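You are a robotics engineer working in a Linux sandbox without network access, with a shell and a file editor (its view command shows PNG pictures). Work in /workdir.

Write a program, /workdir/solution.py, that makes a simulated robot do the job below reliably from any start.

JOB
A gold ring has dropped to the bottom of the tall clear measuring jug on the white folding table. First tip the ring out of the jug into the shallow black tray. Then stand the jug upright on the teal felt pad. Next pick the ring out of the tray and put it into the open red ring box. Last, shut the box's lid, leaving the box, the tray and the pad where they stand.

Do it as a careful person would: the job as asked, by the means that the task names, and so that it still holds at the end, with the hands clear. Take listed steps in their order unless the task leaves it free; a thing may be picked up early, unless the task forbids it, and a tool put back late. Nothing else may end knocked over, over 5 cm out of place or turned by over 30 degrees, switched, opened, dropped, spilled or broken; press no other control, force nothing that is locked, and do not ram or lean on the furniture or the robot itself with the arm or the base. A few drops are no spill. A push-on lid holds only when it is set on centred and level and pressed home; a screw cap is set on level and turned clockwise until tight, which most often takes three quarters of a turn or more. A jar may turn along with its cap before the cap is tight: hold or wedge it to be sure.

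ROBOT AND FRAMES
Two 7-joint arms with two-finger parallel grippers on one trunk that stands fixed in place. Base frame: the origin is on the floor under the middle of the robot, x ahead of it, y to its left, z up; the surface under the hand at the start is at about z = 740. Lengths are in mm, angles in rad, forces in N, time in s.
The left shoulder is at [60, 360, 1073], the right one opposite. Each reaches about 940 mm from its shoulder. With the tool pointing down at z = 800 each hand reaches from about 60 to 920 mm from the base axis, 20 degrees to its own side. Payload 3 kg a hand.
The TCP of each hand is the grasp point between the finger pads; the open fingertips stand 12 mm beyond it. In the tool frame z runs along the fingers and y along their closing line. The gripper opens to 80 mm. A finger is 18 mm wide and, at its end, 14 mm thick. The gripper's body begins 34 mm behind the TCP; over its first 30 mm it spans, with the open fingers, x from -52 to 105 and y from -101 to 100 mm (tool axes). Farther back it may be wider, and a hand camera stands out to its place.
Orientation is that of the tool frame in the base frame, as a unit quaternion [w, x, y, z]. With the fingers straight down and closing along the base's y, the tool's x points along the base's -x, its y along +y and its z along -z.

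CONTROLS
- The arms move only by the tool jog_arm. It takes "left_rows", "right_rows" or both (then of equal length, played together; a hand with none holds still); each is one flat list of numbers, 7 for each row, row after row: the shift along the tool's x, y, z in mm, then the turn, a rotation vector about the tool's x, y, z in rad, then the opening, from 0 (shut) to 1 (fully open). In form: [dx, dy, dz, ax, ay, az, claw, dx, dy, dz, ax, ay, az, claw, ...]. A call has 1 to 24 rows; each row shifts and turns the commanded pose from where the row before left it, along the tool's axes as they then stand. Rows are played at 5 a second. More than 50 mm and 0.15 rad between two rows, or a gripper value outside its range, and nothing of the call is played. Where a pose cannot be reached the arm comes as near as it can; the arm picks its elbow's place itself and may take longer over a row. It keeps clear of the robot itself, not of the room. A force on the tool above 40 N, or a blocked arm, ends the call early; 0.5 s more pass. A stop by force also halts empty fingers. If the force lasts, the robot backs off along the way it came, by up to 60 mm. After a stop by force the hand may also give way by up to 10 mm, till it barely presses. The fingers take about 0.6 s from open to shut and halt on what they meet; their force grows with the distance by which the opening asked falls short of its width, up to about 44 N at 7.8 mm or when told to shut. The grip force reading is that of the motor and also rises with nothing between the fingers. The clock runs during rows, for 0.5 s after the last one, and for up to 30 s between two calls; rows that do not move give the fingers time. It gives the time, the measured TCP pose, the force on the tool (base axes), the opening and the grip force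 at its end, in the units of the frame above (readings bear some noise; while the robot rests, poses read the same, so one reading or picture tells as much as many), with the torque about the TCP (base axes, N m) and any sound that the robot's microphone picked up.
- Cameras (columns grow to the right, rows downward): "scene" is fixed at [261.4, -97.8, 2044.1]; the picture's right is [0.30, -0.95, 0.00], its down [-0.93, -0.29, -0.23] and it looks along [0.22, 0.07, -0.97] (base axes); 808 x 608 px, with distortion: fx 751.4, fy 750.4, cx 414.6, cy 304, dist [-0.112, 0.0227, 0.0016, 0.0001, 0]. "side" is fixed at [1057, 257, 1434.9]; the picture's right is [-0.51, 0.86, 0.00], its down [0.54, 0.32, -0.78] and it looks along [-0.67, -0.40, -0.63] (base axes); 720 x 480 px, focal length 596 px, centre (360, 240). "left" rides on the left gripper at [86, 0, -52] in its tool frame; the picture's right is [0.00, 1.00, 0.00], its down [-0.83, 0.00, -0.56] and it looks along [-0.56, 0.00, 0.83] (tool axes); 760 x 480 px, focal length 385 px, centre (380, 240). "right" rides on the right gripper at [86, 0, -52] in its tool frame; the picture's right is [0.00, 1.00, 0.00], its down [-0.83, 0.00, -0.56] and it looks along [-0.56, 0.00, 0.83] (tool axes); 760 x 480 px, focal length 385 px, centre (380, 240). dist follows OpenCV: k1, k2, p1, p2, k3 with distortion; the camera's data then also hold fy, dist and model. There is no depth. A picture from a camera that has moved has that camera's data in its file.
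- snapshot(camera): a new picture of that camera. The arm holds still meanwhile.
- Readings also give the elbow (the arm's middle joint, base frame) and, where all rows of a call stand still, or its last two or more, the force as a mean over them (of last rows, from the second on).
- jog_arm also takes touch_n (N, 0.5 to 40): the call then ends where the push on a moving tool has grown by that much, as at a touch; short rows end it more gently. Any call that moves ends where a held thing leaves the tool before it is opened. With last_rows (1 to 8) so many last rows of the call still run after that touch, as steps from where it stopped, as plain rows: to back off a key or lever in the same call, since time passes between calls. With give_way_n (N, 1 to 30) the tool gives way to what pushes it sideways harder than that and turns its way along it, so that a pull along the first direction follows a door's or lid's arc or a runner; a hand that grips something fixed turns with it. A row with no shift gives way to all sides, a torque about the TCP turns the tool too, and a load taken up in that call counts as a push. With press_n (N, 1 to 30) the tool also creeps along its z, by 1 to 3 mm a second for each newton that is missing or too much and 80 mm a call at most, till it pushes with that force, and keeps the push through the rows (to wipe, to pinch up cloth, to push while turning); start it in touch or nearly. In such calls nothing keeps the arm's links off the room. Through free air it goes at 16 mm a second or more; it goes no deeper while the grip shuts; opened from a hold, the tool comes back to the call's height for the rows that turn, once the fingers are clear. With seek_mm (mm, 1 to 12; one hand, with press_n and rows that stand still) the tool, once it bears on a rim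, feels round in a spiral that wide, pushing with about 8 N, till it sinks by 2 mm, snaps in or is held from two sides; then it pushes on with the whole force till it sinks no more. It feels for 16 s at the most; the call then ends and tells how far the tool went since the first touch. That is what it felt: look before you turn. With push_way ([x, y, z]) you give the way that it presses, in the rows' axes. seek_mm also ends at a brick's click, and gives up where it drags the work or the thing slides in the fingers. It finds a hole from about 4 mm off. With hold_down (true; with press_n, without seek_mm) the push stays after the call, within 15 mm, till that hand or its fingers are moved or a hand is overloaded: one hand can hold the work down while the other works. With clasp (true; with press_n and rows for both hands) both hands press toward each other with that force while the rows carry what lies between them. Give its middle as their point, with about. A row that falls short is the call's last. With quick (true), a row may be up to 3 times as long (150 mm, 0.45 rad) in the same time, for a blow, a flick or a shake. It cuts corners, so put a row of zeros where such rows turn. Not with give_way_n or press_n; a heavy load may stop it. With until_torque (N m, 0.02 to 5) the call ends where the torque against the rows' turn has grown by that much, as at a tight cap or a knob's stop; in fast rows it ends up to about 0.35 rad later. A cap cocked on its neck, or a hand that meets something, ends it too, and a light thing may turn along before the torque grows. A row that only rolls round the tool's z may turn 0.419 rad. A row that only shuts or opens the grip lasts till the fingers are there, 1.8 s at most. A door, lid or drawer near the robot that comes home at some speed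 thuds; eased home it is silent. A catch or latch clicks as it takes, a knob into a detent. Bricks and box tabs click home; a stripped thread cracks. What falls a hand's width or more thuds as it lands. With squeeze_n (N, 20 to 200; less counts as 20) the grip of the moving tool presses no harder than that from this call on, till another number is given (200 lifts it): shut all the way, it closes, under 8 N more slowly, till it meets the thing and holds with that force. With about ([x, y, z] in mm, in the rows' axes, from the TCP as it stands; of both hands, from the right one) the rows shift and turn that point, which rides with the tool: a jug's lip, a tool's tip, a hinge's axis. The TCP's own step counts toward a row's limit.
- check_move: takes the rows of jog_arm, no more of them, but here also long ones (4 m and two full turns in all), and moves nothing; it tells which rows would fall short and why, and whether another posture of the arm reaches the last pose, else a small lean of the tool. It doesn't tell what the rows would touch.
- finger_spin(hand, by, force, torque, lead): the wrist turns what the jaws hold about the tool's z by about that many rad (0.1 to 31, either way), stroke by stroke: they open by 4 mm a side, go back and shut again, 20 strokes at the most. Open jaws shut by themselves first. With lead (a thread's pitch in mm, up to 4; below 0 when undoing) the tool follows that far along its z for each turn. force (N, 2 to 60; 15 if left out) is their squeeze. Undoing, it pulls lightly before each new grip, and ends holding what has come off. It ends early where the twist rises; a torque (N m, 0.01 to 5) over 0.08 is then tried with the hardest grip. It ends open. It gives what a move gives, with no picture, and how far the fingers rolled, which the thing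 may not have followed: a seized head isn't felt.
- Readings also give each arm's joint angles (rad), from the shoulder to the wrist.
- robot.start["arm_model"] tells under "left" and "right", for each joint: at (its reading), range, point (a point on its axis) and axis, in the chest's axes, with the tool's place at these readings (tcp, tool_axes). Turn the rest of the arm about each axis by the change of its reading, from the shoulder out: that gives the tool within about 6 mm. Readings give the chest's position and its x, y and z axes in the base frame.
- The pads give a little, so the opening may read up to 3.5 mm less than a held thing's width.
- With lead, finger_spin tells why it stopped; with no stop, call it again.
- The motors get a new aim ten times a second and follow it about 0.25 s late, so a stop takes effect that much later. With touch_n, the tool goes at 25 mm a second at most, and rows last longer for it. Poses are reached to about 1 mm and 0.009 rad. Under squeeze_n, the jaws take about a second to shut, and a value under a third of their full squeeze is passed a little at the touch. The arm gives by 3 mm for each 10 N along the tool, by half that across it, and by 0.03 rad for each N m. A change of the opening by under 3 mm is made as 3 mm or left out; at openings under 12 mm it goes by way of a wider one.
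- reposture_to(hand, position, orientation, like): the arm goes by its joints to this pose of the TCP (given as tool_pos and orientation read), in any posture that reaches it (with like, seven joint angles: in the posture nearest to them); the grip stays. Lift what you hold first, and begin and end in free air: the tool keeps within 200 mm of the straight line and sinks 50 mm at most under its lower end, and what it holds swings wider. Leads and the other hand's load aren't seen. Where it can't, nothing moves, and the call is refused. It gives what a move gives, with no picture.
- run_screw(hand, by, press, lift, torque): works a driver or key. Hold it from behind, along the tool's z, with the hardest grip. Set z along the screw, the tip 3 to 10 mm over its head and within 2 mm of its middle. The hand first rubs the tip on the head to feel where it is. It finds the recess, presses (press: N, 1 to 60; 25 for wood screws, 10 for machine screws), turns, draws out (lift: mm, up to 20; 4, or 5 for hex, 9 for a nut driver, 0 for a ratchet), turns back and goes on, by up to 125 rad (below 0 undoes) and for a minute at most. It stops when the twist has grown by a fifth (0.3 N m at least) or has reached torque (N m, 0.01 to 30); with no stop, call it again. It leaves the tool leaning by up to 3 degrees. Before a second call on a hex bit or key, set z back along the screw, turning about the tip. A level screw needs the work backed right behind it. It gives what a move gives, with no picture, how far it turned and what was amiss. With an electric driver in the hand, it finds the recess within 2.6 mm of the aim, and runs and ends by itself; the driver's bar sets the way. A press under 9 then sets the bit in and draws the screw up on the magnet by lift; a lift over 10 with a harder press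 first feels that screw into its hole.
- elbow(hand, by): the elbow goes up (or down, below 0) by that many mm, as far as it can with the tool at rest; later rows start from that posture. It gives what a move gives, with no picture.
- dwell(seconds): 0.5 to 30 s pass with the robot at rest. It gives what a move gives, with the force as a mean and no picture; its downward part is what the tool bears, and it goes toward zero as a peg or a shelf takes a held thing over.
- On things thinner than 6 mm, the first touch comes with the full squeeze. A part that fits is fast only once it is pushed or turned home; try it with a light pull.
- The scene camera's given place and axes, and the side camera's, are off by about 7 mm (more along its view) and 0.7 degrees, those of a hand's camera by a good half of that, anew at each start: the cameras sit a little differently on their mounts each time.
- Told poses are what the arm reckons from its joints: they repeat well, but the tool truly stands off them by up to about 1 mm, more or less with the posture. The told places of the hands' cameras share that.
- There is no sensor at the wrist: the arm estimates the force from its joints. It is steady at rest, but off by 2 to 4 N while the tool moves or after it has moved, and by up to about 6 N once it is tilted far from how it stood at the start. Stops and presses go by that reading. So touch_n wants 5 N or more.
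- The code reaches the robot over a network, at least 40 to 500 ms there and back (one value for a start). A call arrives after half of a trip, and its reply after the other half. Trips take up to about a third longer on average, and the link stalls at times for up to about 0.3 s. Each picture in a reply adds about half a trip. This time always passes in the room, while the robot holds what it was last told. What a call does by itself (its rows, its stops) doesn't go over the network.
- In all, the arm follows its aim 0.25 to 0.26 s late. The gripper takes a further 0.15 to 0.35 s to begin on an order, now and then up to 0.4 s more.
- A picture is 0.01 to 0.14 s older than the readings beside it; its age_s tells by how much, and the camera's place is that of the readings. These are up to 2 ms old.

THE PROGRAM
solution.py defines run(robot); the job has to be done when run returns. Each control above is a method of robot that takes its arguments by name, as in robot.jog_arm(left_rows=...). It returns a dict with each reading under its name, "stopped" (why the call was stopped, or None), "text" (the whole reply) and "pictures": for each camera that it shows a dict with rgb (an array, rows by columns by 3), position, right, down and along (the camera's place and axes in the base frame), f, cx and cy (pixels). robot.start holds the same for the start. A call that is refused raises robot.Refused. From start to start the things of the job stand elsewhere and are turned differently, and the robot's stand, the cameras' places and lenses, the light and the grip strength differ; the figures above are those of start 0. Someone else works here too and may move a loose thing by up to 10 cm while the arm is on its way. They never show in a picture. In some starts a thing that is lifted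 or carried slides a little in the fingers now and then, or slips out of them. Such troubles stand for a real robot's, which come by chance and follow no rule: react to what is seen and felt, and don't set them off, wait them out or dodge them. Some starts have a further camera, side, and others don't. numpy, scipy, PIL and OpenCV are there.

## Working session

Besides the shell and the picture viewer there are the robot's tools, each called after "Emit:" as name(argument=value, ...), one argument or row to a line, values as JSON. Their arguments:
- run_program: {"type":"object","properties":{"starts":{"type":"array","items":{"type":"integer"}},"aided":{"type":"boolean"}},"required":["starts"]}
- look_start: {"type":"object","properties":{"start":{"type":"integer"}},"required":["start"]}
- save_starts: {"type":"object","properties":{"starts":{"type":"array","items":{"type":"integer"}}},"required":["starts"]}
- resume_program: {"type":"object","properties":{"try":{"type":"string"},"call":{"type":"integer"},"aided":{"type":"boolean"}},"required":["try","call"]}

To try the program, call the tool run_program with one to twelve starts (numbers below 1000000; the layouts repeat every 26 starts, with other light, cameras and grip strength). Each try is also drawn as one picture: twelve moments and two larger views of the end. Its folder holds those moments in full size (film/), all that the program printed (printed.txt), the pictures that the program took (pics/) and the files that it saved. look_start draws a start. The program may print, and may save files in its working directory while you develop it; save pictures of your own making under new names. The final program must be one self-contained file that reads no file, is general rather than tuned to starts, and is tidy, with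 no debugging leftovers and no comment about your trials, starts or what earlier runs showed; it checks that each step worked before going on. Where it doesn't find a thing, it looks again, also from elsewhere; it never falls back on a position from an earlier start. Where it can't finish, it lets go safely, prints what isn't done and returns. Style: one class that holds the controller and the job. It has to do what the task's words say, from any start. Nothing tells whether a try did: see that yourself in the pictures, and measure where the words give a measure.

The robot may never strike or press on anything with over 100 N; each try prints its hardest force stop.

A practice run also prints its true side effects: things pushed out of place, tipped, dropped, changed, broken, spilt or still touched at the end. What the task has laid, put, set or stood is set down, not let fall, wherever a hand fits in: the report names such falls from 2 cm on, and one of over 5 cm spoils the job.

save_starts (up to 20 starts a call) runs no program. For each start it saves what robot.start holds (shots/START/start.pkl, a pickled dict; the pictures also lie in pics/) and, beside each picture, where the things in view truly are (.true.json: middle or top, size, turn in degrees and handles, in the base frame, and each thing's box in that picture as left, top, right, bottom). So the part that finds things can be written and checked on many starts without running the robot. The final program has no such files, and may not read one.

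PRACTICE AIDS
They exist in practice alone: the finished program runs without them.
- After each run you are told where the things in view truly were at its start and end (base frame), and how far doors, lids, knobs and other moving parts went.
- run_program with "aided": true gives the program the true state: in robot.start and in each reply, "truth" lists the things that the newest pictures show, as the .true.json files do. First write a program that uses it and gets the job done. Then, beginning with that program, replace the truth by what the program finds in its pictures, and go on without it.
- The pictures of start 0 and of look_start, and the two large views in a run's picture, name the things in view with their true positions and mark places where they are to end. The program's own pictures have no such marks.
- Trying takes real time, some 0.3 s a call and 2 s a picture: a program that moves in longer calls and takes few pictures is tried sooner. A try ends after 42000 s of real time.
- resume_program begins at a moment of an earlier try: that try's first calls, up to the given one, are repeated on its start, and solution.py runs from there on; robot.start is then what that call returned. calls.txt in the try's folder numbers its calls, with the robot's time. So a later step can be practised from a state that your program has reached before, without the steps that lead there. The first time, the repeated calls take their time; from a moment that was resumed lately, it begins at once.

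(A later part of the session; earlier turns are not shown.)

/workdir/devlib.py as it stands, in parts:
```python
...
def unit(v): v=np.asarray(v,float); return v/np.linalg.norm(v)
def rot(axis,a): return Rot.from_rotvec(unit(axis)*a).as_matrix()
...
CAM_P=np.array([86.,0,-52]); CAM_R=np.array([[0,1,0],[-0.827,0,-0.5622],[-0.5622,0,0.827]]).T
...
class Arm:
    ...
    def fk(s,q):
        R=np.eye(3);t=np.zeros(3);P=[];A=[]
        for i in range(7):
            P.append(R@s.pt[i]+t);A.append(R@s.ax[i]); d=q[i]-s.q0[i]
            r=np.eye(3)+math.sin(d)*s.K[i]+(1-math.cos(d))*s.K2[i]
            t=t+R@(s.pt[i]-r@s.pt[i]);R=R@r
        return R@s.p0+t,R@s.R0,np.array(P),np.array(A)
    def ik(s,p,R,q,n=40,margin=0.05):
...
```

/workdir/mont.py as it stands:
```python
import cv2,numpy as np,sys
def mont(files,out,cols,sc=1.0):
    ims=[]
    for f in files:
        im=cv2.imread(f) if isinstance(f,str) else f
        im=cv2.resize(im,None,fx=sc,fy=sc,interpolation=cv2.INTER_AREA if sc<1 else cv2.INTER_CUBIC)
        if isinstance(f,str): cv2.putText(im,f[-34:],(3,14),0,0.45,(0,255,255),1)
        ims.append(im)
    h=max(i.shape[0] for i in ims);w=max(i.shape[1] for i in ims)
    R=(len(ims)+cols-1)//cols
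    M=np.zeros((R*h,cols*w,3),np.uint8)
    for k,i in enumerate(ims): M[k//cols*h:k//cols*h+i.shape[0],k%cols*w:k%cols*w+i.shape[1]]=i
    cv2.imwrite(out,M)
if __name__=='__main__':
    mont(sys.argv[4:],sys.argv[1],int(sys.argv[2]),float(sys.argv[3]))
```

Emit:
run_program(
  starts=[0,4,8],
  aided=true,
)

```text
start 0: the program ran to its end; ended at 78 s after 54 calls; force stops 0; side effects: none; picture: runs/008_start0/film.png
truly, at the start (base frame, mm): measuring jug middle [630.0, 115.0, 800.0], turned -90.0 degrees; parts tray middle [536.0, -158.0, 752.0], turned -162.0 degrees; felt sleeve middle [495.0, 100.0, 743.0], turned -90.0 degrees; ring middle [627.0, 130.0, 748.0], turned -90.0 degrees; ring box middle [727.0, -148.0, 754.0], turned -61.0 degrees; ring box lid middle [766.0, -126.0, 798.0], turned to 100.0 degrees (shut 0.0, open 100.0); polishing cloth middle [755.0, -413.0, 741.0], its own corners [[683.0, -213.0, 741.0], [700.0, -610.0, 742.0], [818.0, -611.0, 741.0], [801.0, -214.0, 741.0]], 100% lying open; round bag middle [880.0, -286.0, 829.0], turned -80.0 degrees; suede bag middle [906.0, -141.0, 879.0], turned -150.0 degrees; open wax tin middle [820.0, 165.0, 747.0], turned -90.0 degrees
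truly, at the end (base frame, mm): measuring jug middle [630.0, 115.0, 800.0], turned -90.0 degrees; parts tray middle [536.0, -158.0, 752.0], turned -162.0 degrees; felt sleeve middle [495.0, 100.0, 743.0], turned -90.0 degrees; ring middle [627.0, 130.0, 748.0], turned -90.0 degrees; ring box middle [727.0, -148.0, 754.0], turned -61.0 degrees; ring box lid middle [766.0, -126.0, 798.0], turned to 100.0 degrees (shut 0.0, open 100.0); round bag middle [880.0, -286.0, 829.0], turned -80.0 degrees; suede bag middle [906.0, -141.0, 879.0], turned -150.0 degrees; polishing cloth middle [755.0, -413.0, 741.0], its own corners [[683.0, -213.0, 741.0], [700.0, -610.0, 742.0], [818.0, -611.0, 741.0], [801.0, -214.0, 741.0]], 100% lying open; foundation bottle cap middle [900.0, 5.0, 828.0], turned -90.0 degrees; foundation bottle middle [900.0, 5.0, 787.0], turned -90.0 degrees; perfume bottle cap middle [1020.0, -12.0, 827.0], turned -80.0 degrees; dome bag middle [945.0, -489.0, 908.0], turned -148.0 degrees; perfume bottle middle [1020.0, -12.0, 785.0], turned -80.0 degrees; open wax tin middle [820.0, 165.0, 747.0], turned -90.0 degrees; felt bag middle [1085.0, -316.0, 862.0], turned -90.0 degrees
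truly, parts that move: ring box lid turns from 0 (shut) to 100 (open) degrees: 100 at the start, 100 to 100 on the way, 100 at the end; powder compact lid turns from 0 (shut) to 115 (open) degrees: -0 at the start, -0 to -0 on the way, -0 at the end

start 4: the program ran to its end; ended at 76 s after 60 calls; force stops 0; side effects: none; picture: runs/008_start4/film.png
truly, at the start (base frame, mm): measuring jug middle [630.0, 65.0, 800.0], turned -90.0 degrees; parts tray middle [561.0, -260.0, 752.0], turned 109.0 degrees; felt sleeve middle [484.0, 107.0, 743.0], turned 165.0 degrees; ring middle [627.0, 80.0, 748.0], turned -90.0 degrees; ring box middle [787.0, -35.0, 754.0], turned -90.0 degrees; ring box lid middle [832.0, -35.0, 798.0], turned to 100.0 degrees (shut 0.0, open 100.0)
truly, at the end (base frame, mm): measuring jug middle [630.0, 65.0, 800.0], turned -90.0 degrees; parts tray middle [561.0, -260.0, 752.0], turned 109.0 degrees; felt sleeve middle [484.0, 107.0, 743.0], turned 165.0 degrees; ring middle [627.0, 80.0, 748.0], turned -90.0 degrees; ring box middle [787.0, -35.0, 754.0], turned -90.0 degrees; ring box lid middle [832.0, -35.0, 798.0], turned to 100.0 degrees (shut 0.0, open 100.0); foundation bottle cap middle [900.0, -45.0, 828.0], turned -90.0 degrees; suede bag middle [906.0, -191.0, 879.0], turned -150.0 degrees; foundation bottle middle [900.0, -45.0, 787.0], turned -90.0 degrees; open wax tin middle [820.0, 115.0, 747.0], turned -90.0 degrees; perfume bottle cap middle [1020.0, -62.0, 827.0], turned -80.0 degrees; round bag middle [880.0, -336.0, 829.0], turned -80.0 degrees; perfume bottle middle [1020.0, -62.0, 785.0], turned -80.0 degrees; wax sponge middle [920.0, 125.0, 753.0]; powder compact lid middle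 [1039.0, 30.0, 755.0], turned to -0.0 degrees (shut 0.0, open 115.0); powder compact middle [1040.0, 30.0, 745.0], turned -70.0 degrees
truly, parts that move: ring box lid turns from 0 (shut) to 100 (open) degrees: 100 at the start, 100 to 100 on the way, 100 at the end; powder compact lid turns from 0 (shut) to 115 (open) degrees: -0 at the start, -0 to -0 on the way, -0 at the end

start 8: the program ran to its end; ended at 79 s after 60 calls; force stops 0; side effects: none; picture: runs/008_start8/film.png
truly, at the start (base frame, mm): measuring jug middle [630.0, 115.0, 800.0], turned -90.0 degrees; parts tray middle [546.0, -197.0, 752.0], turned 168.0 degrees; felt sleeve middle [495.0, 100.0, 743.0], turned -90.0 degrees; ring middle [627.0, 130.0, 748.0], turned -90.0 degrees; ring box middle [823.0, 42.0, 754.0], turned -118.0 degrees; ring box lid middle [863.0, 21.0, 798.0], turned to 100.0 degrees (shut 0.0, open 100.0); open wax tin middle [820.0, 165.0, 747.0], turned -90.0 degrees; suede bag middle [906.0, -141.0, 879.0], turned -150.0 degrees; round bag middle [880.0, -286.0, 829.0], turned -80.0 degrees; polishing cloth middle [755.0, -413.0, 741.0], its own corners [[683.0, -213.0, 741.0], [700.0, -610.0, 742.0], [818.0, -611.0, 741.0], [801.0, -214.0, 741.0]], 100% lying open
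truly, at the end (base frame, mm): measuring jug middle [630.0, 115.0, 800.0], turned -90.0 degrees; parts tray middle [546.0, -197.0, 752.0], turned 168.0 degrees; felt sleeve middle [495.0, 100.0, 743.0], turned -90.0 degrees; ring middle [627.0, 130.0, 748.0], turned -90.0 degrees; ring box middle [823.0, 42.0, 754.0], turned -118.0 degrees; ring box lid middle [863.0, 21.0, 798.0], turned to 100.0 degrees (shut 0.0, open 100.0); foundation bottle cap middle [900.0, 5.0, 828.0], turned -90.0 degrees; foundation bottle middle [900.0, 5.0, 787.0], turned -90.0 degrees; suede bag middle [906.0, -141.0, 879.0], turned -150.0 degrees; open wax tin middle [820.0, 165.0, 747.0], turned -90.0 degrees; perfume bottle cap middle [1020.0, -12.0, 827.0], turned -80.0 degrees; perfume bottle middle [1020.0, -12.0, 785.0], turned -80.0 degrees; wax sponge middle [920.0, 175.0, 753.0]; round bag middle [880.0, -286.0, 829.0], turned -80.0 degrees; powder compact lid middle [1039.0, 80.0, 755.0], turned to -0.0 degrees (shut 0.0, open 115.0); powder compact middle [1040.0, 80.0, 745.0], turned -70.0 degrees
truly, parts that move: ring box lid turns from 0 (shut) to 100 (open) degrees: 100 at the start, 100 to 100 on the way, 100 at the end; powder compact lid turns from 0 (shut) to 115 (open) degrees: -0 at the start, -0 to -0 on the way, -0 at the end
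```

```bash
cd /workdir; R=runs/008_start0; python3 mont.py v/a.png 3 0.84 $R/L0.png $R/L1.png $R/L2.png $R/L3.png $R/L4.png $R/L6.png $R/R0.png $R/R1.png $R/R5.png $R/R7.png runs/008_start8/L0.png runs/008_start8/L8.png
```

```text
(no output)
```

View /workdir/v/a.png

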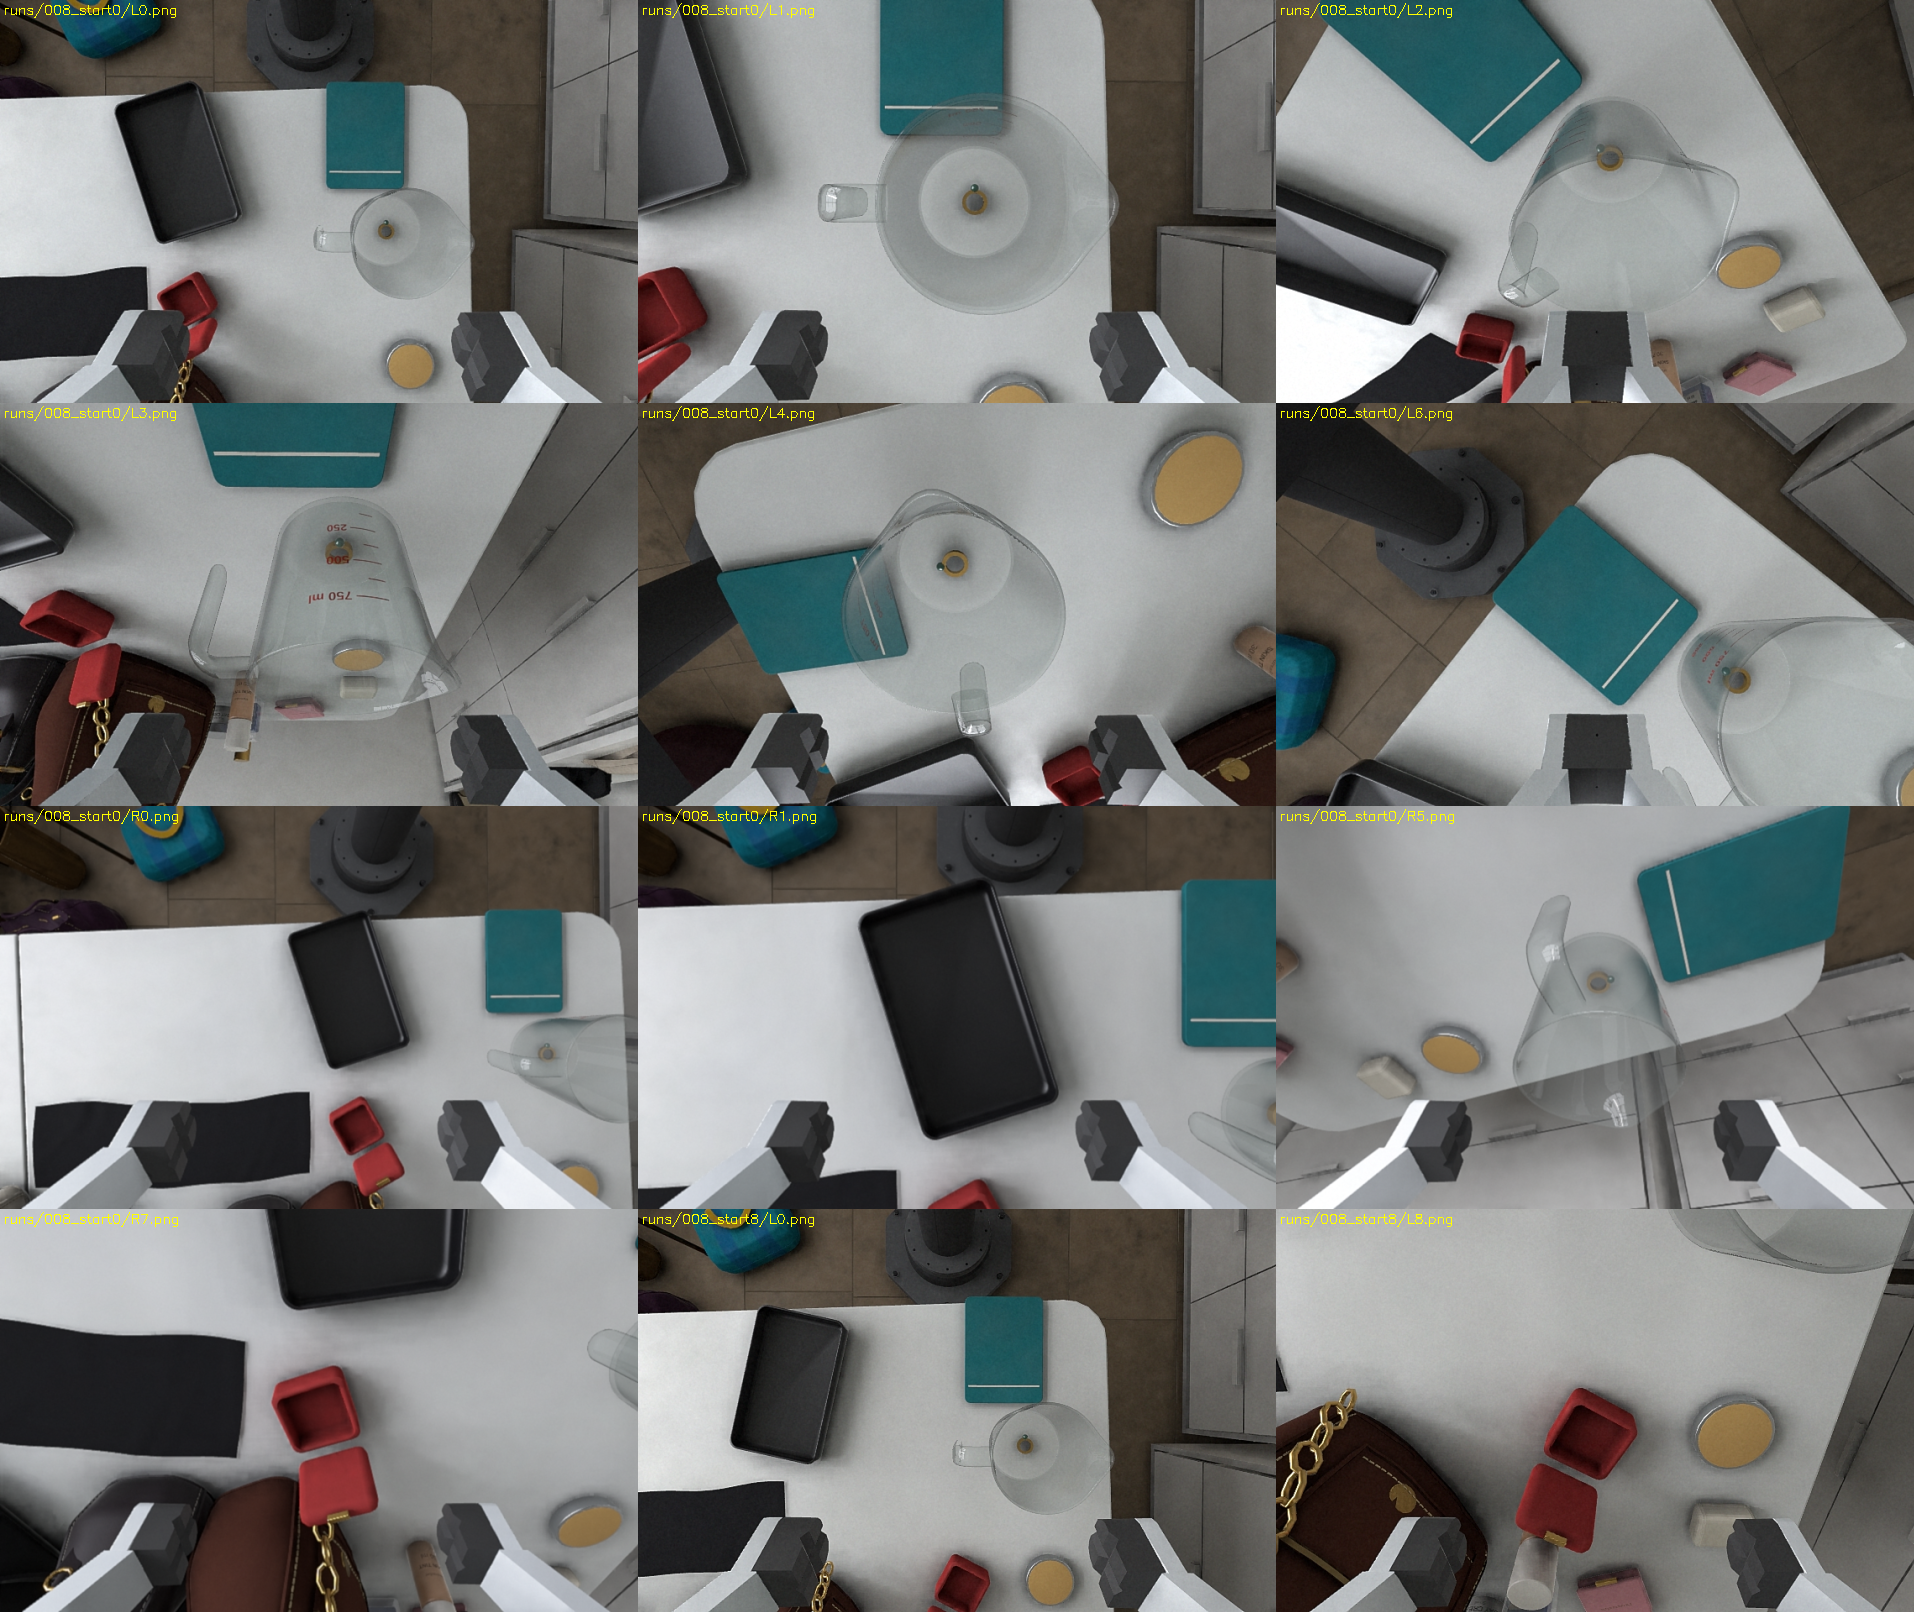

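```bash
cd /workdir
cat > ba.py <<'E'
import glob,pickle,sys,cv2,numpy as np
from scipy.optimize import least_squares
from scipy.ndimage import map_coordinates,gaussian_filter
from devlib import *
def rrect(a,b,r,n=4):
    return np.array([[sx*(a-r)+r*np.cos(t),sy*(b-r)+r*np.sin(t)] for k,(sx,sy) in enumerate([(1,1),(-1,1),(-1,-1),(1,-1)]) for t in k*np.pi/2+np.linspace(0,np.pi/2,n)])
def slab(a,b,r,z0,z1,bev0=0,bev1=0):
    L=[]
    for t in (0,np.pi/4,np.pi/2):
        for z,bv,sg in((z0,bev0,1),(z1,bev1,-1)):
            i=bv*(1-np.cos(t)); q=rrect(a-i,b-i,max(r-i,0.1)); L.append(np.c_[q,np.full(len(q),z+sg*bv*(1-np.sin(t)))])
    return np.vstack(L)
def place(P,x): return P@rot([0,0,1],x[2]).T+[x[0],x[1],740]
def lidpts(S,phi=100):
    P=slab(S[0],S[1],S[2],S[3],S[4],S[5],S[6]); s=S[7]-P[:,1];t=P[:,2]; f=np.radians(phi)
    return np.c_[P[:,0],31-s*np.cos(f)+t*np.sin(f),28+s*np.sin(f)+t*np.cos(f)]
def parts(n,S):
    if n=='pad': return [slab(S[0],S[1],S[2],0,S[3],S[4],S[4])]
    if n=='tray': return [slab(S[0],S[1],S[2],0,S[3],S[4],S[5])]
    if n=='box': return [slab(S[0],S[0],S[1],0,S[2],S[3],S[4]),lidpts(S[5:])]
def cam(v,c,mode):
    if mode=='told': A=np.c_[v['right'],v['down'],v['along']]; A=Rot.from_matrix(A).as_matrix(); p=v['position']; R=A@CAM_R.T
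    else: t,R=v[v['cam']+'_pose']; p=t+R@CAM_P
    R=Rot.from_matrix(R).as_matrix()
    return p+R@c[:3],R@Rot.from_rotvec(c[3:]).as_matrix()@Rot.from_matrix(CAM_R).as_matrix()
def proj(P,C,f=385.3):
    q=(P-C[0])@C[1]; return q[:,:2]/q[:,2:]*f+[380-OFF,240-OFF]
OFF=0.5
def feat(v,n):
    a=v['rgb'].astype(np.float32)
    return gaussian_filter({'pad':a[...,1]-a[...,0],'box':a[...,0]-a[...,1],'tray':-a.mean(2)/2}[n],0.7)
def samples(PS,C,F,reach,w):
    U=[proj(P,C) for P in PS]; H=[cv2.convexHull(u.astype(np.float32),returnPoints=False)[:,0] for u in U]; out=[]
    for k,(P,u,h) in enumerate(zip(PS,U,H)):
        if ((P-C[0])@C[1])[:,2].min()<50: continue
        for i,j in zip(h,np.roll(h,-1)):
            d=u[j]-u[i];L=np.linalg.norm(d)
            if L<1.5: continue
            n=np.array([d[1],-d[0]])/L; m=max(1,int(L/5))
            for t in (np.arange(m)+.5)/m:
                q=proj((P[i]*(1-t)+P[j]*t)[None],C)[0]
                if not(12<q[0]<748 and 12<q[1]<468) or (q[1]>335 and abs(abs(q[0]-380)-w*2.3-(q[1]-335)*.7-20)<75+(q[1]-335)*.7): continue
                if any(kk!=k and cv2.pointPolygonTest(U[kk][H[kk]].astype(np.float32),tuple(map(float,q)),True)>-4 for kk in range(len(PS))): continue
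                s=np.arange(-reach,reach+.01,.25); pr=map_coordinates(F,[q[1]+s*n[1],q[0]+s*n[0]],order=1,mode='nearest')
                g=pr[:-4]-pr[4:]; b=g.argmax()
                if g[b]<8 or b<3 or b>len(g)-4: continue
                lo=max(0,b-5);gg=np.maximum(g[lo:b+6]-g[b]*.5,0); e=(gg*s[2:-2][lo:b+6]).sum()/gg.sum()
                out.append((k,i,j,t,*n,*(q+e*n)))
    return np.array(out)
if __name__=='__main__':
    mode=sys.argv[1]; runs=sorted(glob.glob('runs/008_*'))
    S={'pad':[55,75,8,6,1],'tray':[100,60,10,25,4,1],'box':[30,7,28,2,1,30,30,7,3,16,2,4,31]}
    x=[];idx={}
    def add(k,v): idx[k]=slice(len(x),len(x)+len(v)); x.extend(v)
    for n in S: add(n,S[n])
    V=[]; sig=[3]*len(x)
    for r in runs:
        vs=[pickle.load(open(f,'rb')) for f in sorted(glob.glob(r+'/[LR]?.pkl'))]
        for v in vs: v['run']=r
        V+=vs; T=vs[0]['truth']
        for n,m in [('pad','felt sleeve'),('tray','parts tray'),('box','ring box')]: add((r,n),[*T[m]['centre'][:2],np.radians(T[m]['yaw'])]); sig+=[1,1,0.01]
        for h in('left','right'): add((r,h),[0]*6); sig+=[4]*3+[0.007]*3
    x=np.array(x,float);x0=x.copy();sig=np.array(sig)
    def PS(x,v,n): return [place(P,x[idx[v['run'],n]]) for P in parts(n,x[idx[n]])]
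    for reach in (14,7,3,3):
        obs=[]
        for v in V:
            for n in S:
                o=samples(PS(x,v,n),cam(v,x[idx[v['run'],v['cam']]],mode),feat(v,n),reach,v[v['cam']+'_w'])
                if len(o)>10: obs.append((v,n,o))
        def res(x,split=False):
            out=[];cache={}
            for v,n,o in obs:
                if (v['run'],n) not in cache: cache[v['run'],n]=np.array(PS(x,v,n))
                P=cache[v['run'],n]; k,i,j=o[:,:3].astype(int).T; t=o[:,3:4]
                out.append(((proj(P[k,i]*(1-t)+P[k,j]*t,cam(v,x[idx[v['run'],v['cam']]],mode))-o[:,6:])*o[:,4:6]).sum(1))
            return out if split else np.r_[np.concatenate(out),(x-x0)/sig]
        x=least_squares(res,x,loss='soft_l1',f_scale=1,x_scale=sig,max_nfev=6).x
        print(reach,np.median(np.abs(res(x))),np.abs(res(x)).mean())
    np.set_printoptions(precision=2,suppress=True,linewidth=150)
    for k in idx:
        if k in S: print(k,x[idx[k]])
        elif k[1] in S: print(k,(x-x0)[idx[k]]*[1,1,57.3])
        else: print(k,x[idx[k]]*[1,1,1,57.3,57.3,57.3])
    pickle.dump({k:x[idx[k]] for k in idx},open(f'ba_{mode}.pkl','wb'))
E
time (python3 ba.py told > o1.txt & python3 ba.py tool > o2.txt; wait); cat o1.txt o2.txt
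```

```text
14 0.8657797537671715 1.2495712716015308
7 0.3714877192903083 0.5952840088838622
3 0.3247041348483789 0.40139228735727955
3 0.32378612968231935 0.39550303726572866
pad [54.9  74.87  7.66  6.91  2.63]
tray [99.02 59.01 10.44 23.89  6.9  -0.7 ]
box [29.92  7.82 27.07  5.2   0.34 29.81 29.36  7.55  1.86 17.06  4.84  6.71 32.17]
('runs/008_start0', 'pad') [-0.15  0.97 -0.05]
('runs/008_start0', 'tray') [ 0.12  1.03 -0.38]
('runs/008_start0', 'box') [-0.05  0.73 -0.03]
('runs/008_start0', 'left') [-1.76 -0.74  5.18  0.16 -0.23 -0.21]
('runs/008_start0', 'right') [ 0.37  0.12 -3.24 -0.23  0.11 -0.12]
('runs/008_start4', 'pad') [ 0.35 -0.04 -0.21]
('runs/008_start4', 'tray') [ 0.02  0.17 -0.16]
('runs/008_start4', 'box') [-0.13 -0.13 -0.03]
('runs/008_start4', 'left') [-3.62  0.18 -1.16  0.17  0.13 -0.06]
('runs/008_start4', 'right') [ 0.53 -1.96 -1.14  0.22  0.19 -0.03]
('runs/008_start8', 'pad') [ 0.09 -1.14  0.07]
('runs/008_start8', 'tray') [ 0.65 -0.04 -0.46]
('runs/008_start8', 'box') [-0.21 -1.05  0.19]
('runs/008_start8', 'left') [-2.74 -0.45  4.41  0.13  0.1  -0.23]
('runs/008_start8', 'right') [-2.47  1.61 -0.3  -0.09 -0.39 -0.41]
14 0.8539648827658717 1.2243490026355606
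7 0.3411900921662962 0.5515415511058648
3 0.29100906382683944 0.36776615707135163
3 0.2903645657206511 0.36742826954667035
pad [54.95 74.94  7.73  6.86  2.98]
tray [99.03 59.05 10.45 23.43  6.46 -0.79]
box [29.92  7.94 27.53  5.38  0.95 29.76 29.37  7.54  1.67 16.51  5.24  5.92 32.11]
('runs/008_start0', 'pad') [ 0.08 -0.1  -0.05]
('runs/008_start0', 'tray') [ 0.36  0.42 -0.35]
('runs/008_start0', 'box') [-0.02 -0.02 -0.03]
('runs/008_start0', 'left') [-2.   -0.56  5.67  0.14 -0.19 -0.19]
('runs/008_start0', 'right') [ 1.07 -0.02 -2.8  -0.2   0.11 -0.02]
('runs/008_start4', 'pad') [-0.38 -0.7  -0.17]
('runs/008_start4', 'tray') [-0.51 -0.17 -0.22]
('runs/008_start4', 'box') [-0.72 -0.72 -0.04]
('runs/008_start4', 'left') [-3.17  0.14 -0.92  0.12  0.09 -0.02]
('runs/008_start4', 'right') [ 1.03 -2.08 -0.78  0.13  0.24  0.06]
('runs/008_start8', 'pad') [ 0.37 -0.26  0.01]
('runs/008_start8', 'tray') [ 0.59  0.29 -0.47]
('runs/008_start8', 'box') [ 0.01 -0.22  0.18]
('runs/008_start8', 'left') [-2.29 -0.92  4.63  0.04  0.1  -0.2 ]
('runs/008_start8', 'right') [-2.1   0.26 -0.   -0.26 -0.49 -0.51]
real	0m50.917s
user	1m25.723s
sys	0m1.003s
```

```bash
cd /workdir
cat > fing.py <<'E'
from ba import *
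B=pickle.load(open('ba_tool.pkl','rb'))
def fpts(g,w):
    L=[]
    for sg in(1,-1):
        z=np.linspace(-3,8,12); L.append((np.c_[np.full(12,g[0])+g[4]*z,sg*(w/2+g[1]+g[5]*z),z],sg))
        x=np.linspace(7,-7,12); L.append((np.c_[x,np.full(12,sg*(w/2+g[2])),np.full(12,g[3])],sg))
    return L
V=[]
for r in sorted(glob.glob('runs/008_*')):
    for f in sorted(glob.glob(r+'/[LR]?.pkl')):
        v=pickle.load(open(f,'rb')); c=B[r,v['cam']]; v['C']=(CAM_P+c[:3],Rot.from_rotvec(c[3:]).as_matrix()@CAM_R); v['w']=v[v['cam']+'_w']; v['f']=f
        v['F']=gaussian_filter(v['rgb'].astype(np.float32).mean(2),0.7); V.append(v)
g=np.array([8.8,9.3,8,-5.5,0,0])
for reach in(10,5,3):
    obs=[]
    for v in V:
        for k,(P,sg) in enumerate(fpts(g,v['w'])):
            if v['w']<10 and k%2: continue
            u=proj(P,v['C']); d=unit(u[-1]-u[0]); n=np.array([d[1],-d[0]]); n*=np.sign(n[0])*sg
            s=np.arange(-reach,reach+.01,.25); pr=map_coordinates(v['F'],[u[:,1:]+s*n[1],u[:,:1]+s*n[0]],order=1,mode='nearest')
            gr=pr[:,4:]-pr[:,:-4]; gr=np.maximum(gr-gr.max(1,keepdims=True)*.6,0); e=(gr*s[2:-2]).sum(1)/gr.sum(1)
            obs.append((v,k,n,u+e[:,None]*n))
    res=lambda g:np.concatenate([(proj(fpts(g,v['w'])[k][0],v['C'])-q)@n for v,k,n,q in obs])
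    g=least_squares(res,g,loss='soft_l1').x; print(g.round(3),np.abs(res(g)).mean())
for v,k,n,q in obs:
    if v['f'][-5] in '0': print(v['f'],k,round(((proj(fpts(g,v['w'])[k][0],v['C'])-q)@n).mean(),2),end='; ')
# jug overlay
from mont import mont
ims=[]
for r,n in [('runs/008_start0','L1'),('runs/008_start0','L3'),('runs/008_start4','L3'),('runs/008_start8','L3'),('runs/008_start4','R5'),('runs/004_start0','jug_side')]:
    v=pickle.load(open(f'{r}/{n}.pkl','rb')); C=cam(v,B[r.replace('004','008'),v['cam']],'tool'); j=np.array(v['truth']['measuring jug']['centre'])+[0,15,-60]
    if n=='L1':
        a,b=np.meshgrid(np.arange(-110,90,1/3),np.arange(-80,80,1/3)); P=j+np.dstack([b,a,a*0+120])
    elif n=='R5':
        a,b=np.meshgrid(np.arange(-110,90,1/3),np.arange(140,-20,-1/3)); P=j+np.dstack([a+10,a*0-96,b])
    else:
        a,b=np.meshgrid(np.arange(-110,90,1/3),np.arange(140,-20,-1/3)); P=j+np.dstack([a*0,a,b])
    u=proj(P.reshape(-1,3),C).reshape(*a.shape,2).astype(np.float32)
    im=cv2.remap(v['rgb'][...,::-1].copy(),u[...,0],u[...,1],cv2.INTER_CUBIC); im=np.clip((im.astype(float)-np.median(im))*2.5+150,0,255).astype(np.uint8)
    for x in range(-100,90,20):
        for y in range(0,480,60): cv2.circle(im,((x+110)*3,y),1,(0,0,255),-1)
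        cv2.putText(im,str(x),((x+110)*3-10,475),0,.4,(0,0,255))
    for y in range(60,480,60): cv2.putText(im,str(int(round(b[y,0]))),(0,y+4),0,.4,(0,0,255))
    ims.append(im)
mont(ims,'v/a.png',3)
E
python3 fing.py
```

```text
[ 1.0842e+01  8.0670e+00  8.4820e+00 -4.9920e+00 -0.0000e+00 -2.0000e-03] 1.285832172451091
[ 1.0825e+01  8.0760e+00  8.5420e+00 -4.9380e+00 -1.0000e-02 -3.0000e-03] 1.2735715153021752
[ 1.0817e+01  8.0780e+00  8.6040e+00 -4.8850e+00 -8.0000e-03 -3.0000e-03] 1.1384606840305727
runs/008_start0/L0.pkl 0 0.4; runs/008_start0/L0.pkl 1 -0.53; runs/008_start0/L0.pkl 2 -0.01; runs/008_start0/L0.pkl 3 -0.09; runs/008_start0/R0.pkl 0 0.22; runs/008_start0/R0.pkl 1 2.24; runs/008_start0/R0.pkl 2 -2.42; runs/008_start0/R0.pkl 3 -1.13; runs/008_start4/L0.pkl 0 0.49; runs/008_start4/L0.pkl 1 -1.15; runs/008_start4/L0.pkl 2 1.88; runs/008_start4/L0.pkl 3 0.36; runs/008_start4/R0.pkl 0 1.0; runs/008_start4/R0.pkl 1 0.61; runs/008_start4/R0.pkl 2 -2.03; runs/008_start4/R0.pkl 3 -1.6; runs/008_start8/L0.pkl 0 1.29; runs/008_start8/L0.pkl 1 0.49; runs/008_start8/L0.pkl 2 -1.1; runs/008_start8/L0.pkl 3 -0.72; runs/008_start8/R0.pkl 0 0.38; runs/008_start8/R0.pkl 1 2.5; runs/008_start8/R0.pkl 2 -2.09; runs/008_start8/R0.pkl 3 1.97; 
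```

View /workdir/v/a.png

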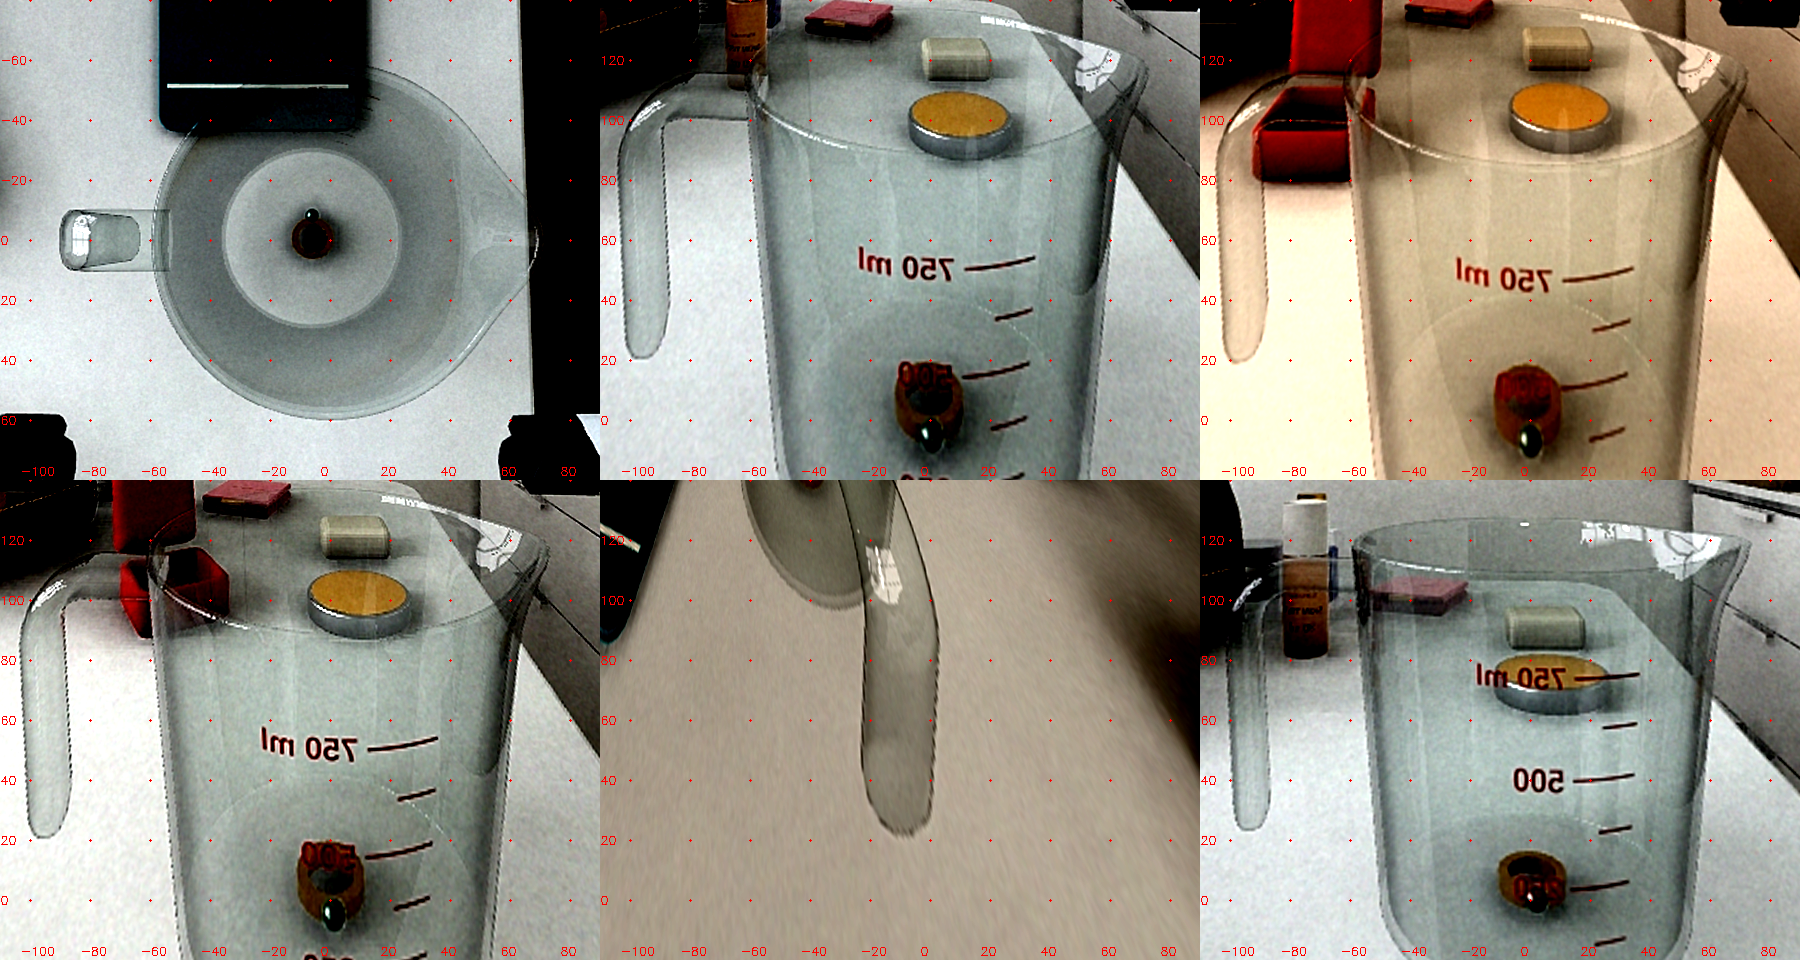

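```bash
cd /workdir
sed -i '/^# jug overlay/,$d' fing.py; sed -i "s/; V.append(v)/\n        if v['w']>70: V.append(v)/; s/res=lambda g:np.concatenate(\[/res=lambda g:np.concatenate([[100*(g[0]-8.8),1e3*g[4],1e3*g[5]]]+[/" fing.py; cat >> fing.py <<'E'
print()
for r in sorted(glob.glob('runs/008_*')):
    for h in('left','right'):
        O=[o for o in obs if o[0]['f'].startswith(r) and o[0]['cam']==h][:4]
        mk=lambda c:(CAM_P+c[:3],Rot.from_rotvec(c[3:]).as_matrix()@CAM_R)
        c=least_squares(lambda c:np.concatenate([c/([3]*3+[0.004]*3)]+[(proj(fpts(g,v['w'])[k][0],mk(c))-q)@n/2 for v,k,n,q in O]),np.zeros(6),x_scale=[1]*3+[.003]*3).x
        out=[]
        for zz in(20,60,120,250):
            P=np.array([[0,0,zz]]); u=proj(P,mk(B[r,h]))[0]; C=mk(c); d=C[1]@np.r_[(u-[379.5,239.5])/385.3,1]
            out.append((C[0]+d*(zz-C[0][2])/d[2])[:2].round(1))
        print(r,h,(c*[1,1,1,57.3,57.3,57.3]).round(2),*out)
E
python3 fing.py
```

```text
[ 8.797  9.406  8.482 -4.992 -0.    -0.   ] 1.2791675196965757
[ 8.797  9.406  8.542 -4.938 -0.    -0.   ] 1.2747314592897843
[ 8.797  9.403  8.604 -4.885 -0.    -0.   ] 1.1289464321099716
runs/008_start0/L0.pkl 0 0.42; runs/008_start0/L0.pkl 1 -0.53; runs/008_start0/L0.pkl 2 0.02; runs/008_start0/L0.pkl 3 -0.09; runs/008_start0/R0.pkl 0 0.46; runs/008_start0/R0.pkl 1 2.24; runs/008_start0/R0.pkl 2 -2.41; runs/008_start0/R0.pkl 3 -1.13; runs/008_start4/L0.pkl 0 0.46; runs/008_start4/L0.pkl 1 -1.15; runs/008_start4/L0.pkl 2 1.76; runs/008_start4/L0.pkl 3 0.36; runs/008_start4/R0.pkl 0 0.91; runs/008_start4/R0.pkl 1 0.61; runs/008_start4/R0.pkl 2 -1.83; runs/008_start4/R0.pkl 3 -1.6; runs/008_start8/L0.pkl 0 1.22; runs/008_start8/L0.pkl 1 0.49; runs/008_start8/L0.pkl 2 -1.08; runs/008_start8/L0.pkl 3 -0.72; runs/008_start8/R0.pkl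 0 0.47; runs/008_start8/R0.pkl 1 2.5; runs/008_start8/R0.pkl 2 -2.14; runs/008_start8/R0.pkl 3 1.97; 
runs/008_start0 left [-2.09 -0.32  5.42  0.2   0.02 -0.09] [0.2 0. ] [ 0.3 -0. ] [ 0.5 -0.1] [ 1.  -0.2]
runs/008_start0 right [ 0.78  0.62 -2.75 -0.13 -0.02  0.06] [-0.6  0.4] [-0.7  0.4] [-0.8  0.3] [-1.   0.2]
runs/008_start4 left [-2.63 -0.13 -0.66  0.08 -0.02 -0.04] [ 0.5 -0.2] [ 0.4 -0.2] [ 0.3 -0.1] [-0. -0.]
runs/008_start4 right [ 1.06 -1.95 -0.3   0.1   0.01 -0.03] [-0.1  0.3] [-0.3  0.3] [-0.6  0.4] [-1.2  0.4]
runs/008_start8 left [-2.19 -0.32  4.75  0.17  0.03 -0.08] [0.  0.3] [-0.   0.2] [-0.1  0. ] [-0.3 -0.2]
runs/008_start8 right [-2.86  1.65 -1.2   0.16 -0.04 -0.14] [-0.8  0.3] [-0.3  0. ] [ 0.3 -0.4] [ 1.5 -1.4]
```

```bash
cd /workdir
cat > kin.py <<'E'
from devlib import *
import glob,sys
Z=np.array([0,0,1.])
def truth(s):
    T={}
    for f in glob.glob(f'shots/{s}/pics/*.true.json'):
        for t in json.load(open(f))['things']: T[t['name']]=t
    return T
def grasp(al,flip):
    z=np.array([-np.sin(al),0,-np.cos(al)]); x=np.array([-np.cos(al),0,np.sin(al)])*(-1 if flip else 1)
    return np.array([93,0,105.]),np.c_[x,np.cross(z,x),z]
def best_ik(A,p,R):
    best=None
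    for q7 in(-2.6,-0.8,1.0):
      for q3 in (0,):
        q,ok=A.ik(p,R,[0.3,0.4,q3,1.8,0,1.0,q7],80)
        if ok and (best is None or marg(A,q)>marg(A,best)): best=q
    return best
def marg(A,q): return min((q-A.lim[:,0]).min(),(A.lim[:,1]-q).min(),q[3]-0.45)
def follow(A,q,poses):
    m=9;low=9999
    p0,R0,_,_=A.fk(q)
    for p,R in poses:
        rv=Rot.from_matrix(R@R0.T).as_rotvec(); n=int(max(np.linalg.norm(p-p0)/80,np.linalg.norm(rv)/.3))+1
        for t in np.arange(1,n+1)/n:
            q,ok=A.ik(p0+t*(p-p0),Rot.from_rotvec(rv*t).as_matrix()@R0,q,15)
            if not ok: return -1,q,0
            m=min(m,marg(A,q)); low=min(low,A.fk(q)[2][3:6,2].min())
        p0,R0=p,R
    return m,q,low
if __name__=='__main__':
  for s in [1,6,16,19]:
    T=truth(s); d=pickle.load(open(f'shots/{s}/start.pkl','rb'))
    j=np.array(T['measuring jug']['centre'])+[0,15,-60]; tr=np.array(T['parts tray']['centre']); pad=np.array(T['felt sleeve']['centre'])
    for h in('left','right'):
        A=Arm(d['arm_model'][h],np.array(d['chest position']))
        for al in(30,50):
          for flip in(0,1):
            gp,gR=grasp(np.radians(al),flip)
            def tool(o,yaw,th=0,lip=False):
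                J=rot(Z,np.radians(yaw))@rot([0,1,0],-np.radians(th))
                if lip: o=o-J@[-70,0,120]
                return o+J@gp,J@gR
            q=best_ik(A,*tool(j,-90))
            if q is None: print(s,h,al,flip,'no grasp'); continue
            out=[]
            for dy in range(-150,151,30):
                y=-90+dy; t=tr*[1,1,0]
                m,_,low=follow(A,q,[tool(j+60*Z,-90),tool(t+920*Z,y,0,1),tool(t+860*Z,y,45,1),tool(t+780*Z,y,90,1),tool(t+770*Z,y,125,1)])
                out.append(f'{m:5.2f}' if m>0 else '  -  ')
            print(s,h.ljust(5),al,flip,f'g{marg(A,q):.2f}',*out)
E
time python3 kin.py
```

```text
1 left  30 0 g0.77   -     -     -     -     -     -     -     -     -     -     -  
1 left  30 1 g0.05   -     -     -     -     -     -     -     -     -     -     -  
1 left  50 0 g0.32   -     -     -     -     -     -     -     -     -     -     -  
1 left 50 1 no grasp
1 right 30 0 g0.63   -     -     -     -     -     -     -     -     -    0.28  0.55
1 right 30 1 g0.95  0.52   -     -     -    0.47  0.77  0.67  0.36   -     -     -  
1 right 50 0 g0.93   -     -     -     -     -     -     -     -     -     -     -  
1 right 50 1 g0.91   -     -     -     -    0.50  0.76  0.65   -     -     -     -  
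6 left  30 0 g1.03   -     -     -     -    0.42   -     -     -     -     -     -  
6 left  30 1 g0.05   -     -     -     -    0.06   -     -     -     -     -     -  
6 left  50 0 g0.85   -     -     -     -    0.39   -     -     -     -     -     -  
6 left  50 1 g0.05   -     -     -     -    0.09   -     -     -     -     -     -  
6 right 30 0 g0.57   -     -     -     -     -     -     -     -     -     -     -  
6 right 30 1 g0.99  0.49   -     -     -     -     -    0.60   -     -     -     -  
6 right 50 0 g0.98   -     -     -     -     -     -     -     -     -     -     -  
6 right 50 1 g0.95   -     -     -     -     -     -    0.81   -     -     -     -  
16 left  30 0 g0.92   -     -    0.49  0.73  0.31   -     -     -     -     -     -  
16 left  30 1 g0.12   -     -     -     -     -     -     -    0.06  0.06  0.06  0.06
16 left  50 0 g1.14   -     -    0.51  0.73  0.59   -     -     -     -     -     -  
16 left  50 1 g0.20   -     -     -     -     -     -     -     -    0.14  0.14  0.14
16 right 30 0 g0.71   -     -     -     -     -     -     -     -     -     -     -  
16 right 30 1 g0.70   -     -     -     -     -     -    0.21  0.26  0.10   -     -  
16 right 50 0 g0.72   -     -     -     -     -     -     -     -     -     -     -  
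16 right 50 1 g0.73   -     -     -     -     -     -    0.26  0.20   -     -     -  
19 left  30 0 g1.14   -     -     -     -     -     -     -     -     -     -     -  
19 left  30 1 g0.05   -     -     -     -     -     -     -     -     -     -     -  
19 left  50 0 g0.97   -     -     -     -     -     -     -     -     -     -     -  
19 left  50 1 g0.05   -     -     -     -     -     -     -     -     -     -     -  
19 right 30 0 g0.62   -     -     -     -     -     -     -     -     -    0.09  0.42
19 right 30 1 g1.01  0.54  0.17   -     -    0.28  0.57  0.58  0.30   -     -     -  
19 right 50 0 g1.07   -     -     -     -     -     -     -     -     -     -    0.30
19 right 50 1 g1.04   -     -     -     -    0.30  0.58  0.56  0.27   -     -     -  
real	0m2.917s
user	0m3.053s
sys	0m0.043s
```

```bash
cd /workdir; python3 - <<'E'
import re
s=open('kin.py').read()
s=s.replace("[tool(j+60*Z,-90),tool(t+920*Z,y,0,1),tool(t+860*Z,y,45,1),","[tool(j+60*Z,-90),tool(j+90*Z,-90,45),tool(t+860*Z,y,60,1),")
s=s.replace("for s in [1,6,16,19]","for s in [1,5,6,10,12,16,23]").replace("for al in(30,50)","for al in(45,)").replace("if q is None: print(s,h,al,flip,'no grasp'); continue","if q is None or marg(A,q)<.25: continue")
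open('kin.py','w').write(s)
E
python3 kin.py
```

```text
1 left  45 0 g0.47   -     -     -     -     -     -     -     -     -     -     -  
1 right 45 0 g0.93   -     -     -     -     -     -     -     -     -     -     -  
1 right 45 1 g0.93  0.23   -     -     -    0.23  0.23  0.23  0.23   -     -     -  
5 left  45 0 g0.80   -     -     -     -    0.53  0.08   -     -     -     -     -  
5 right 45 0 g1.01   -     -     -     -     -     -     -     -     -     -     -  
5 right 45 1 g1.00  0.42  0.38  0.36  0.36  0.39  0.44  0.42  0.19   -     -     -  
6 left  45 0 g0.90   -     -     -     -    0.66  0.80  0.06   -    0.05   -     -  
6 right 45 0 g0.94   -     -     -     -     -     -     -     -     -     -     -  
6 right 45 1 g0.97  0.33   -     -     -     -     -    0.33  0.33   -     -     -  
10 left  45 0 g0.79   -     -     -     -    0.78  0.43   -     -     -     -     -  
10 right 45 0 g1.03   -     -     -     -     -     -     -     -     -     -     -  
10 right 45 1 g1.03  0.68  0.62   -     -     -    0.71  0.71  0.63  0.30   -     -  
12 left  45 0 g0.92   -     -     -    0.40  0.68  0.08   -     -     -     -     -  
12 right 45 0 g1.09   -     -     -     -     -     -     -     -     -     -     -  
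12 right 45 1 g1.08  0.43  0.38  0.36  0.36  0.39  0.43  0.43  0.24   -     -     -  
16 left  45 0 g1.10   -     -    0.45  0.46  0.46  0.27   -     -     -     -     -  
16 right 45 0 g0.73   -     -     -     -     -     -     -     -     -     -     -  
16 right 45 1 g0.73  0.27  0.30  0.26  0.23  0.23  0.24  0.28  0.25   -     -     -  
23 left  45 0 g0.47   -     -     -     -    0.49  0.45   -     -    0.17  0.10   -  
23 right 45 0 g0.94   -     -     -     -     -     -     -     -     -     -     -  
23 right 45 1 g0.93  0.24   -     -     -     -    0.24  0.24  0.24   -     -     -  
```

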